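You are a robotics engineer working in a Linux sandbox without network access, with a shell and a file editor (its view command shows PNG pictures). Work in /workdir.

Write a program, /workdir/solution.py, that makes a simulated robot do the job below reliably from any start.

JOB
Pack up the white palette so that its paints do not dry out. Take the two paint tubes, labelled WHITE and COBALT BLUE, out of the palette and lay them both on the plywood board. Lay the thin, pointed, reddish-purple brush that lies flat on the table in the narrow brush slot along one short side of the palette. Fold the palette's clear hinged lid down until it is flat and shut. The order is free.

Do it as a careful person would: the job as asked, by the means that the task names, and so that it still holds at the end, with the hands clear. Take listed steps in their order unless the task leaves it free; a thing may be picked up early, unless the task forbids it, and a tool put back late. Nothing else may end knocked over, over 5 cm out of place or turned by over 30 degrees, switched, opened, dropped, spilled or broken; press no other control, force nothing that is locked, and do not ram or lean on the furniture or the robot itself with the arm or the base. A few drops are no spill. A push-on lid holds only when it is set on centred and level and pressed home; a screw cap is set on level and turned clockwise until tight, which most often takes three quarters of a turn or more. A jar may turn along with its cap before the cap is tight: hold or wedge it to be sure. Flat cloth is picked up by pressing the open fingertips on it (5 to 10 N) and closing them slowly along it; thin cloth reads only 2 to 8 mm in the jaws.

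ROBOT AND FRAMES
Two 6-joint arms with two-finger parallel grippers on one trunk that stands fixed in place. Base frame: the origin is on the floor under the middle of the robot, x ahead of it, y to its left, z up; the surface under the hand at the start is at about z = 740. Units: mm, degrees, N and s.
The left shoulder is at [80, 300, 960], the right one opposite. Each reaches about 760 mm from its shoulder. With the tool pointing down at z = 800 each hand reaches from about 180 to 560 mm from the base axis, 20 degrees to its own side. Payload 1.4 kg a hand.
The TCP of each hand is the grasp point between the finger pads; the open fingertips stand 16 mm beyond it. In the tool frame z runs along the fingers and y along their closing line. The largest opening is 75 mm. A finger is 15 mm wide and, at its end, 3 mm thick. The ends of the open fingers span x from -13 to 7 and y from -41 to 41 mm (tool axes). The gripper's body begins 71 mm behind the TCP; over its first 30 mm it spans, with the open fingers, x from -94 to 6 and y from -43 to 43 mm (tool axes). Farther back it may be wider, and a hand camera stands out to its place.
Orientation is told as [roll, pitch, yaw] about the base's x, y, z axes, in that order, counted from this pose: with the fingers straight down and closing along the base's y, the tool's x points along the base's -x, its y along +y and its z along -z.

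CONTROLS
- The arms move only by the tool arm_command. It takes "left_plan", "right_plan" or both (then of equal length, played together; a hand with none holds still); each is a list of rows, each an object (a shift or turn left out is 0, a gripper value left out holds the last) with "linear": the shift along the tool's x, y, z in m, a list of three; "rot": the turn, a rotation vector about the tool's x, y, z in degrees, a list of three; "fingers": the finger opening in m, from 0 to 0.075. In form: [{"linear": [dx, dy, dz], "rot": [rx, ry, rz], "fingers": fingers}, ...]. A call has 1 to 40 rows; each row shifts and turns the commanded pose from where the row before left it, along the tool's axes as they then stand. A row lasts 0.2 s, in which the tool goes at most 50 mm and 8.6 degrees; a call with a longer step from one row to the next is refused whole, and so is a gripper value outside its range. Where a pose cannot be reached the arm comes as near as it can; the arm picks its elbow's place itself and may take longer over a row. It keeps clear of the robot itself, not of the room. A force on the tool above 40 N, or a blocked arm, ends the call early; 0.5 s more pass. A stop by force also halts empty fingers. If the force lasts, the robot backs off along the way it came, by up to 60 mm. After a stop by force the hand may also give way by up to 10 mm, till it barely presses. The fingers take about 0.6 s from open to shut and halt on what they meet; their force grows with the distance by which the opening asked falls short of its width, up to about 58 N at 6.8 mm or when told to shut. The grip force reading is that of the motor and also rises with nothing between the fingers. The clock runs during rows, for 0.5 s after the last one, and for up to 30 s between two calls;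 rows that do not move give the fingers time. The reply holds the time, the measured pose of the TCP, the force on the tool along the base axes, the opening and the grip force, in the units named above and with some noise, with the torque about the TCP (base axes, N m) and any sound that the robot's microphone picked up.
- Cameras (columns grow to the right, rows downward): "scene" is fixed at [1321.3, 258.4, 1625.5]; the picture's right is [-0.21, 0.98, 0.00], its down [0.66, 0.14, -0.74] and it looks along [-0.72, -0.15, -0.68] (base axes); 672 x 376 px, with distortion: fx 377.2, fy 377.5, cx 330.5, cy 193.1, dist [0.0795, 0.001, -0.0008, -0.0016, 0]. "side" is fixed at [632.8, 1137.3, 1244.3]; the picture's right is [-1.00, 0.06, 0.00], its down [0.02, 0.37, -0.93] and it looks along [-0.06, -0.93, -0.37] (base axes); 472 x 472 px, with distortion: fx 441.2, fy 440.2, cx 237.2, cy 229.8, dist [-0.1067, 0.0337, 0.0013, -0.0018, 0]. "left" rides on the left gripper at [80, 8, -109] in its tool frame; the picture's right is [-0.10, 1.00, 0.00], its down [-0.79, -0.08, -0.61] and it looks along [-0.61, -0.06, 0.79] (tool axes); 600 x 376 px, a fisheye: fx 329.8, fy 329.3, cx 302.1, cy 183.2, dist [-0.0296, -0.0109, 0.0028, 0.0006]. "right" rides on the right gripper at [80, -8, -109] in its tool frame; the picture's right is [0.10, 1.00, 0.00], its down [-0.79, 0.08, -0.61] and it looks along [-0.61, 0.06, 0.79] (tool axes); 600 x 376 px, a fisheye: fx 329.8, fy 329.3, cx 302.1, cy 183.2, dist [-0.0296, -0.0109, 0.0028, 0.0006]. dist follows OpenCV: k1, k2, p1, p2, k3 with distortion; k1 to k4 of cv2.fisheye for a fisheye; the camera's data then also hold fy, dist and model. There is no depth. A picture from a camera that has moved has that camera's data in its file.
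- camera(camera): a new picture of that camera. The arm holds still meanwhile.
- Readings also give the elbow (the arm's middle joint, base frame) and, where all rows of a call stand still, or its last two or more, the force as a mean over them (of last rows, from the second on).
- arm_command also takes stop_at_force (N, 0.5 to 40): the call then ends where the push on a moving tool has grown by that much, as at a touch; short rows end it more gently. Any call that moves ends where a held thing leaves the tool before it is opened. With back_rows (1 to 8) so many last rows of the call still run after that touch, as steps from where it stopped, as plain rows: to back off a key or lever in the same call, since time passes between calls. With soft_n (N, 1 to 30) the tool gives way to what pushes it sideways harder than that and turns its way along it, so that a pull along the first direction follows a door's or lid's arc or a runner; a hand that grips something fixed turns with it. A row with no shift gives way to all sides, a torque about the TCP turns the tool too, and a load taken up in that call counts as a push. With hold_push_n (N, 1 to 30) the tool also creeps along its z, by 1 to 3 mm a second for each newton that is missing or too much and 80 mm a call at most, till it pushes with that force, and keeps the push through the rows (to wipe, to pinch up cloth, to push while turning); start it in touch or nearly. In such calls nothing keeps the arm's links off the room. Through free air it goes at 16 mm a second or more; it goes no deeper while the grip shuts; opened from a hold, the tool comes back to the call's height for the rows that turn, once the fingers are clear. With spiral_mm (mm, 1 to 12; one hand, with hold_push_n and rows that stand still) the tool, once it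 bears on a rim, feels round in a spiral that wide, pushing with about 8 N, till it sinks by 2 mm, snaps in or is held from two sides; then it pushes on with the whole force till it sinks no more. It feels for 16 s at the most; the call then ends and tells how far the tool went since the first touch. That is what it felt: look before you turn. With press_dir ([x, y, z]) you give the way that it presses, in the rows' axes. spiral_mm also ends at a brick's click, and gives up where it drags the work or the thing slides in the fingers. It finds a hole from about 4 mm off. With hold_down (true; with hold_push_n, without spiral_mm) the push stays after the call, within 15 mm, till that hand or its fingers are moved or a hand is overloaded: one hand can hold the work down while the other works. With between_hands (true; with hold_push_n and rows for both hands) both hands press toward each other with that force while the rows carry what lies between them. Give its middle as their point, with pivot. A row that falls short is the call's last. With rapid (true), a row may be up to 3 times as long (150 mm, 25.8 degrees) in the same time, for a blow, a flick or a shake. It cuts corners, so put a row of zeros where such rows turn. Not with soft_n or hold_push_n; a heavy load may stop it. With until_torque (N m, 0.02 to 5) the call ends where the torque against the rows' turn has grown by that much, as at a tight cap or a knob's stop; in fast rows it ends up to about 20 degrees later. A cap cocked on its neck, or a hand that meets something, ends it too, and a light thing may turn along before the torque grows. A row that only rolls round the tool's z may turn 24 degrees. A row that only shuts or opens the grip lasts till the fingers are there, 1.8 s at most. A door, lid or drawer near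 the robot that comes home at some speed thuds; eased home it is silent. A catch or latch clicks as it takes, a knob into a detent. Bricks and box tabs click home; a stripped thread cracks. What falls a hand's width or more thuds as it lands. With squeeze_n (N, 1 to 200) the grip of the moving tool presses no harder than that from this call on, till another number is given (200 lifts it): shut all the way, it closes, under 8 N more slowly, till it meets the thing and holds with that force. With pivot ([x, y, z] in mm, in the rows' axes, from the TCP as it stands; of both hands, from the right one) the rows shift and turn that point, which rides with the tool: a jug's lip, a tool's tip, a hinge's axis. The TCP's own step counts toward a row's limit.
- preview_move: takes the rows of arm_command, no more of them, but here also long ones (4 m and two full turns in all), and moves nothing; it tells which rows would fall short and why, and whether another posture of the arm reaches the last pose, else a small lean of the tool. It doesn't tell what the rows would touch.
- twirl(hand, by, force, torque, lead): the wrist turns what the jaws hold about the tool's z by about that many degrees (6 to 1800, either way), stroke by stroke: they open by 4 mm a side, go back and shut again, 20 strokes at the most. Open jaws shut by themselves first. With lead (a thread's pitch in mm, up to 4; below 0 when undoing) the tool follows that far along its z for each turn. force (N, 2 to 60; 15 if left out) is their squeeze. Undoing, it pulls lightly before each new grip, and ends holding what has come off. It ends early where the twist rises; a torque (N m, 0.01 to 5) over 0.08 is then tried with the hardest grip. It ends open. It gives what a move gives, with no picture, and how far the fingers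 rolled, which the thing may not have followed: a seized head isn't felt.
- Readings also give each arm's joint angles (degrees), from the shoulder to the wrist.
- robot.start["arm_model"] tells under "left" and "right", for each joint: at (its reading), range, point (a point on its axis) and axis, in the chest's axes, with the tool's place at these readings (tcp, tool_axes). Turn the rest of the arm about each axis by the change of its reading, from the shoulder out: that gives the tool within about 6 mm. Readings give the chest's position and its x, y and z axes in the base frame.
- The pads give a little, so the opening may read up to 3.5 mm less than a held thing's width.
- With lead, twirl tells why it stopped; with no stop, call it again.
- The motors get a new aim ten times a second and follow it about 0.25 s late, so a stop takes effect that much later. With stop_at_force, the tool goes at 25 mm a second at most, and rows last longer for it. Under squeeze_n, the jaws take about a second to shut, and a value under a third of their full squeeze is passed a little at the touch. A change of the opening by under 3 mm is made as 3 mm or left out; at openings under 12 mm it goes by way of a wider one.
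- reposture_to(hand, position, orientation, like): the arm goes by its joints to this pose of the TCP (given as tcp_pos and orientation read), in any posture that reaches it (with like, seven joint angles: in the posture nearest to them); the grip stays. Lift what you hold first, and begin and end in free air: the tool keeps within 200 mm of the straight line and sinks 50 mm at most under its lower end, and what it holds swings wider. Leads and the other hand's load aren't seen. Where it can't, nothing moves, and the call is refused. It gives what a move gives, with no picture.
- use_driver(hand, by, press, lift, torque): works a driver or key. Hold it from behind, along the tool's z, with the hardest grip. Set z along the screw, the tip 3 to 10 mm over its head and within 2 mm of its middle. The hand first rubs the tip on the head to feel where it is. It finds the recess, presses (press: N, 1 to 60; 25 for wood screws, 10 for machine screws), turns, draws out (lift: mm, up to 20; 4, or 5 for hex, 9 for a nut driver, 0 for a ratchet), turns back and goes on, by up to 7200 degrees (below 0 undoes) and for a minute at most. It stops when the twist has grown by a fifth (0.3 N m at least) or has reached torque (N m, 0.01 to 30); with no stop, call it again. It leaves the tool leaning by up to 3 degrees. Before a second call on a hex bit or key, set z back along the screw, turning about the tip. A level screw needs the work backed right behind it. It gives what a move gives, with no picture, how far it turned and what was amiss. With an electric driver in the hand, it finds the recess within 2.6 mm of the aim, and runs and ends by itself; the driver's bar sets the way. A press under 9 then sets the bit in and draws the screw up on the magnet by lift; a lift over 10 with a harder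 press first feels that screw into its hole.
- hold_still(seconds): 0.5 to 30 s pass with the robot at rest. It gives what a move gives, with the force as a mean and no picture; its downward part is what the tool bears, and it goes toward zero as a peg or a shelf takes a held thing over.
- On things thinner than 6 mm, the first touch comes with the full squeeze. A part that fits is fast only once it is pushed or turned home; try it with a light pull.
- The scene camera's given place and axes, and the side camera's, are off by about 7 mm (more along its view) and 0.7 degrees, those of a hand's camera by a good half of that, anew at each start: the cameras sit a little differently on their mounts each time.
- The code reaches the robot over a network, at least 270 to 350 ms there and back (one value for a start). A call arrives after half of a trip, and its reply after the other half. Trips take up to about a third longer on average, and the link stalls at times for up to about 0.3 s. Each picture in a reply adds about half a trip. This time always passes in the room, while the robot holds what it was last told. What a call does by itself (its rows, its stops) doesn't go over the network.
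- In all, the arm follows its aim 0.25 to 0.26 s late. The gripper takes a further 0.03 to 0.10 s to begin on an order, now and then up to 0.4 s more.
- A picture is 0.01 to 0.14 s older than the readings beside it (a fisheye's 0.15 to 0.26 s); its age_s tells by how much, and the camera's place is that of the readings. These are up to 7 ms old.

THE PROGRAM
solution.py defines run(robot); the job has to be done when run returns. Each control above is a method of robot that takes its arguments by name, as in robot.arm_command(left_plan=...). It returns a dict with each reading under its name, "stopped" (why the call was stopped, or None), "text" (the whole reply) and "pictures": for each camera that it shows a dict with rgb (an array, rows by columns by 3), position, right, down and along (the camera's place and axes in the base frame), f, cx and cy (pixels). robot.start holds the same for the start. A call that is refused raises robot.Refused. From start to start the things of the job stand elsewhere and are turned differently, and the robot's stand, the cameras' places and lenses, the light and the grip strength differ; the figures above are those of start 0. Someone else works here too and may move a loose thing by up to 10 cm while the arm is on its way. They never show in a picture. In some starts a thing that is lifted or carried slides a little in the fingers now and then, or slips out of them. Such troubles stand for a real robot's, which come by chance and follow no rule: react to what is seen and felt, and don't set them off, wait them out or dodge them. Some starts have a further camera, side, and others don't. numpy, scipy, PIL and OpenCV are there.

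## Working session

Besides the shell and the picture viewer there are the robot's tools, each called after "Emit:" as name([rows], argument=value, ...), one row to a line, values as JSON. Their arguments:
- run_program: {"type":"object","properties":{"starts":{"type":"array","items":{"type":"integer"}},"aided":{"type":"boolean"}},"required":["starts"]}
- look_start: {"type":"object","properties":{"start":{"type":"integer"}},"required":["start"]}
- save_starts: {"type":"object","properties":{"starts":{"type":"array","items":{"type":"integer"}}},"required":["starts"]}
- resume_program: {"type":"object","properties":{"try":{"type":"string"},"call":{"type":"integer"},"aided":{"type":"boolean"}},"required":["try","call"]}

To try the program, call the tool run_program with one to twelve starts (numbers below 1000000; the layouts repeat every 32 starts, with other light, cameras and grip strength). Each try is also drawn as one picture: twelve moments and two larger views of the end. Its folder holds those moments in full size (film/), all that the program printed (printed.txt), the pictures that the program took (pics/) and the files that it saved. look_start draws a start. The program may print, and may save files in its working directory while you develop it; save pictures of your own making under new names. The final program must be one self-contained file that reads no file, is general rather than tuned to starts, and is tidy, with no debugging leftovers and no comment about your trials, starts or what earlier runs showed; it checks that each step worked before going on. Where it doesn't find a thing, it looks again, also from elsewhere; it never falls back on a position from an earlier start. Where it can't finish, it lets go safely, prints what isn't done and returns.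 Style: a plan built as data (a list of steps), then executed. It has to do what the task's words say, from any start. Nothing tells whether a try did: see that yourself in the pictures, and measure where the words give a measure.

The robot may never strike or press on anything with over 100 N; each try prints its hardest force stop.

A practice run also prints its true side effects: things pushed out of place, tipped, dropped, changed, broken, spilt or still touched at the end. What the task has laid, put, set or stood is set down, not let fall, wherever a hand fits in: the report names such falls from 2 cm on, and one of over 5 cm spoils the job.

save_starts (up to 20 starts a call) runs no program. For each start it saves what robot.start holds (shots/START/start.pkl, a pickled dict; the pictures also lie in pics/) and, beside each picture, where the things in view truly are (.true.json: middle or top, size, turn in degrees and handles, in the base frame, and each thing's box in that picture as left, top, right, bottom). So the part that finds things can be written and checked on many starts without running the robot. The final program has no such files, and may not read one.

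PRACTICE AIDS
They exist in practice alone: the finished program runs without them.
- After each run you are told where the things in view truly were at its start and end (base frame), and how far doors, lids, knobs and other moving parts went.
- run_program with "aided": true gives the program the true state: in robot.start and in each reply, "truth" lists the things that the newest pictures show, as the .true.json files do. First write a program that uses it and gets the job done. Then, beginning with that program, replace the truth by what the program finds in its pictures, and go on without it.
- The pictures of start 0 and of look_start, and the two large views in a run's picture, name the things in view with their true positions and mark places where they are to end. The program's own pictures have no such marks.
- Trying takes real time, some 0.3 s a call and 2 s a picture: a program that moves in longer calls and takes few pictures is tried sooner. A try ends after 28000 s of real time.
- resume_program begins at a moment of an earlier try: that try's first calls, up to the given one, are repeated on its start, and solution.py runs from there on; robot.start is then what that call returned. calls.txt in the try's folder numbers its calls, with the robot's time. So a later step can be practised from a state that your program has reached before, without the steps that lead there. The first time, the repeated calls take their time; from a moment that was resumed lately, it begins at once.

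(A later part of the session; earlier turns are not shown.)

View /workdir/dev/sc.png

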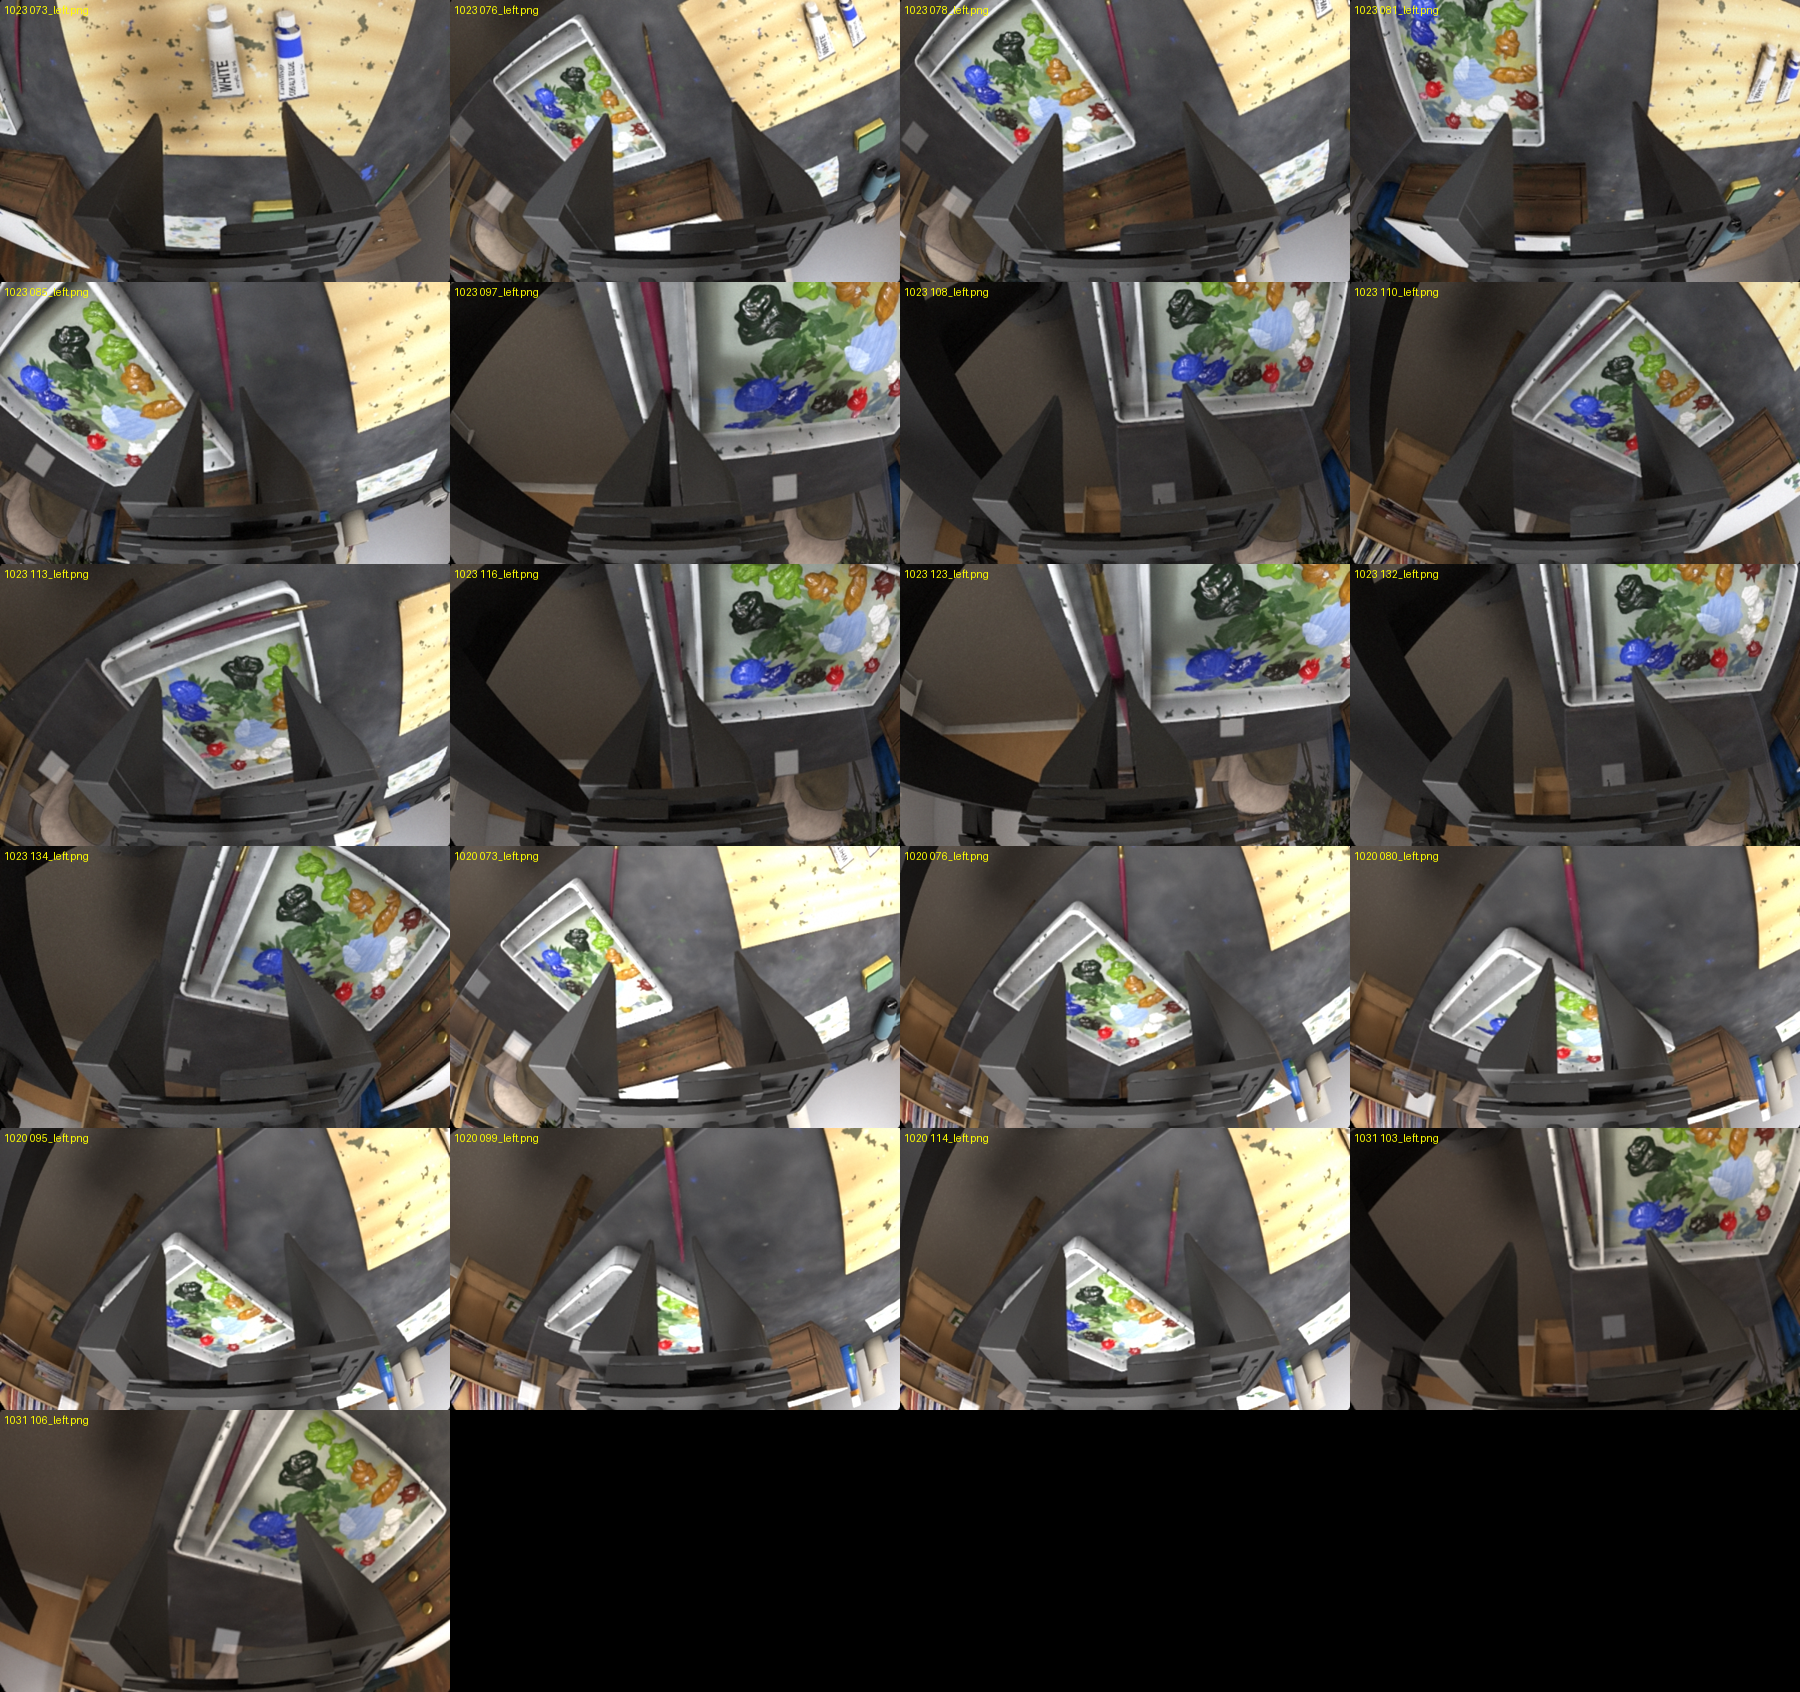

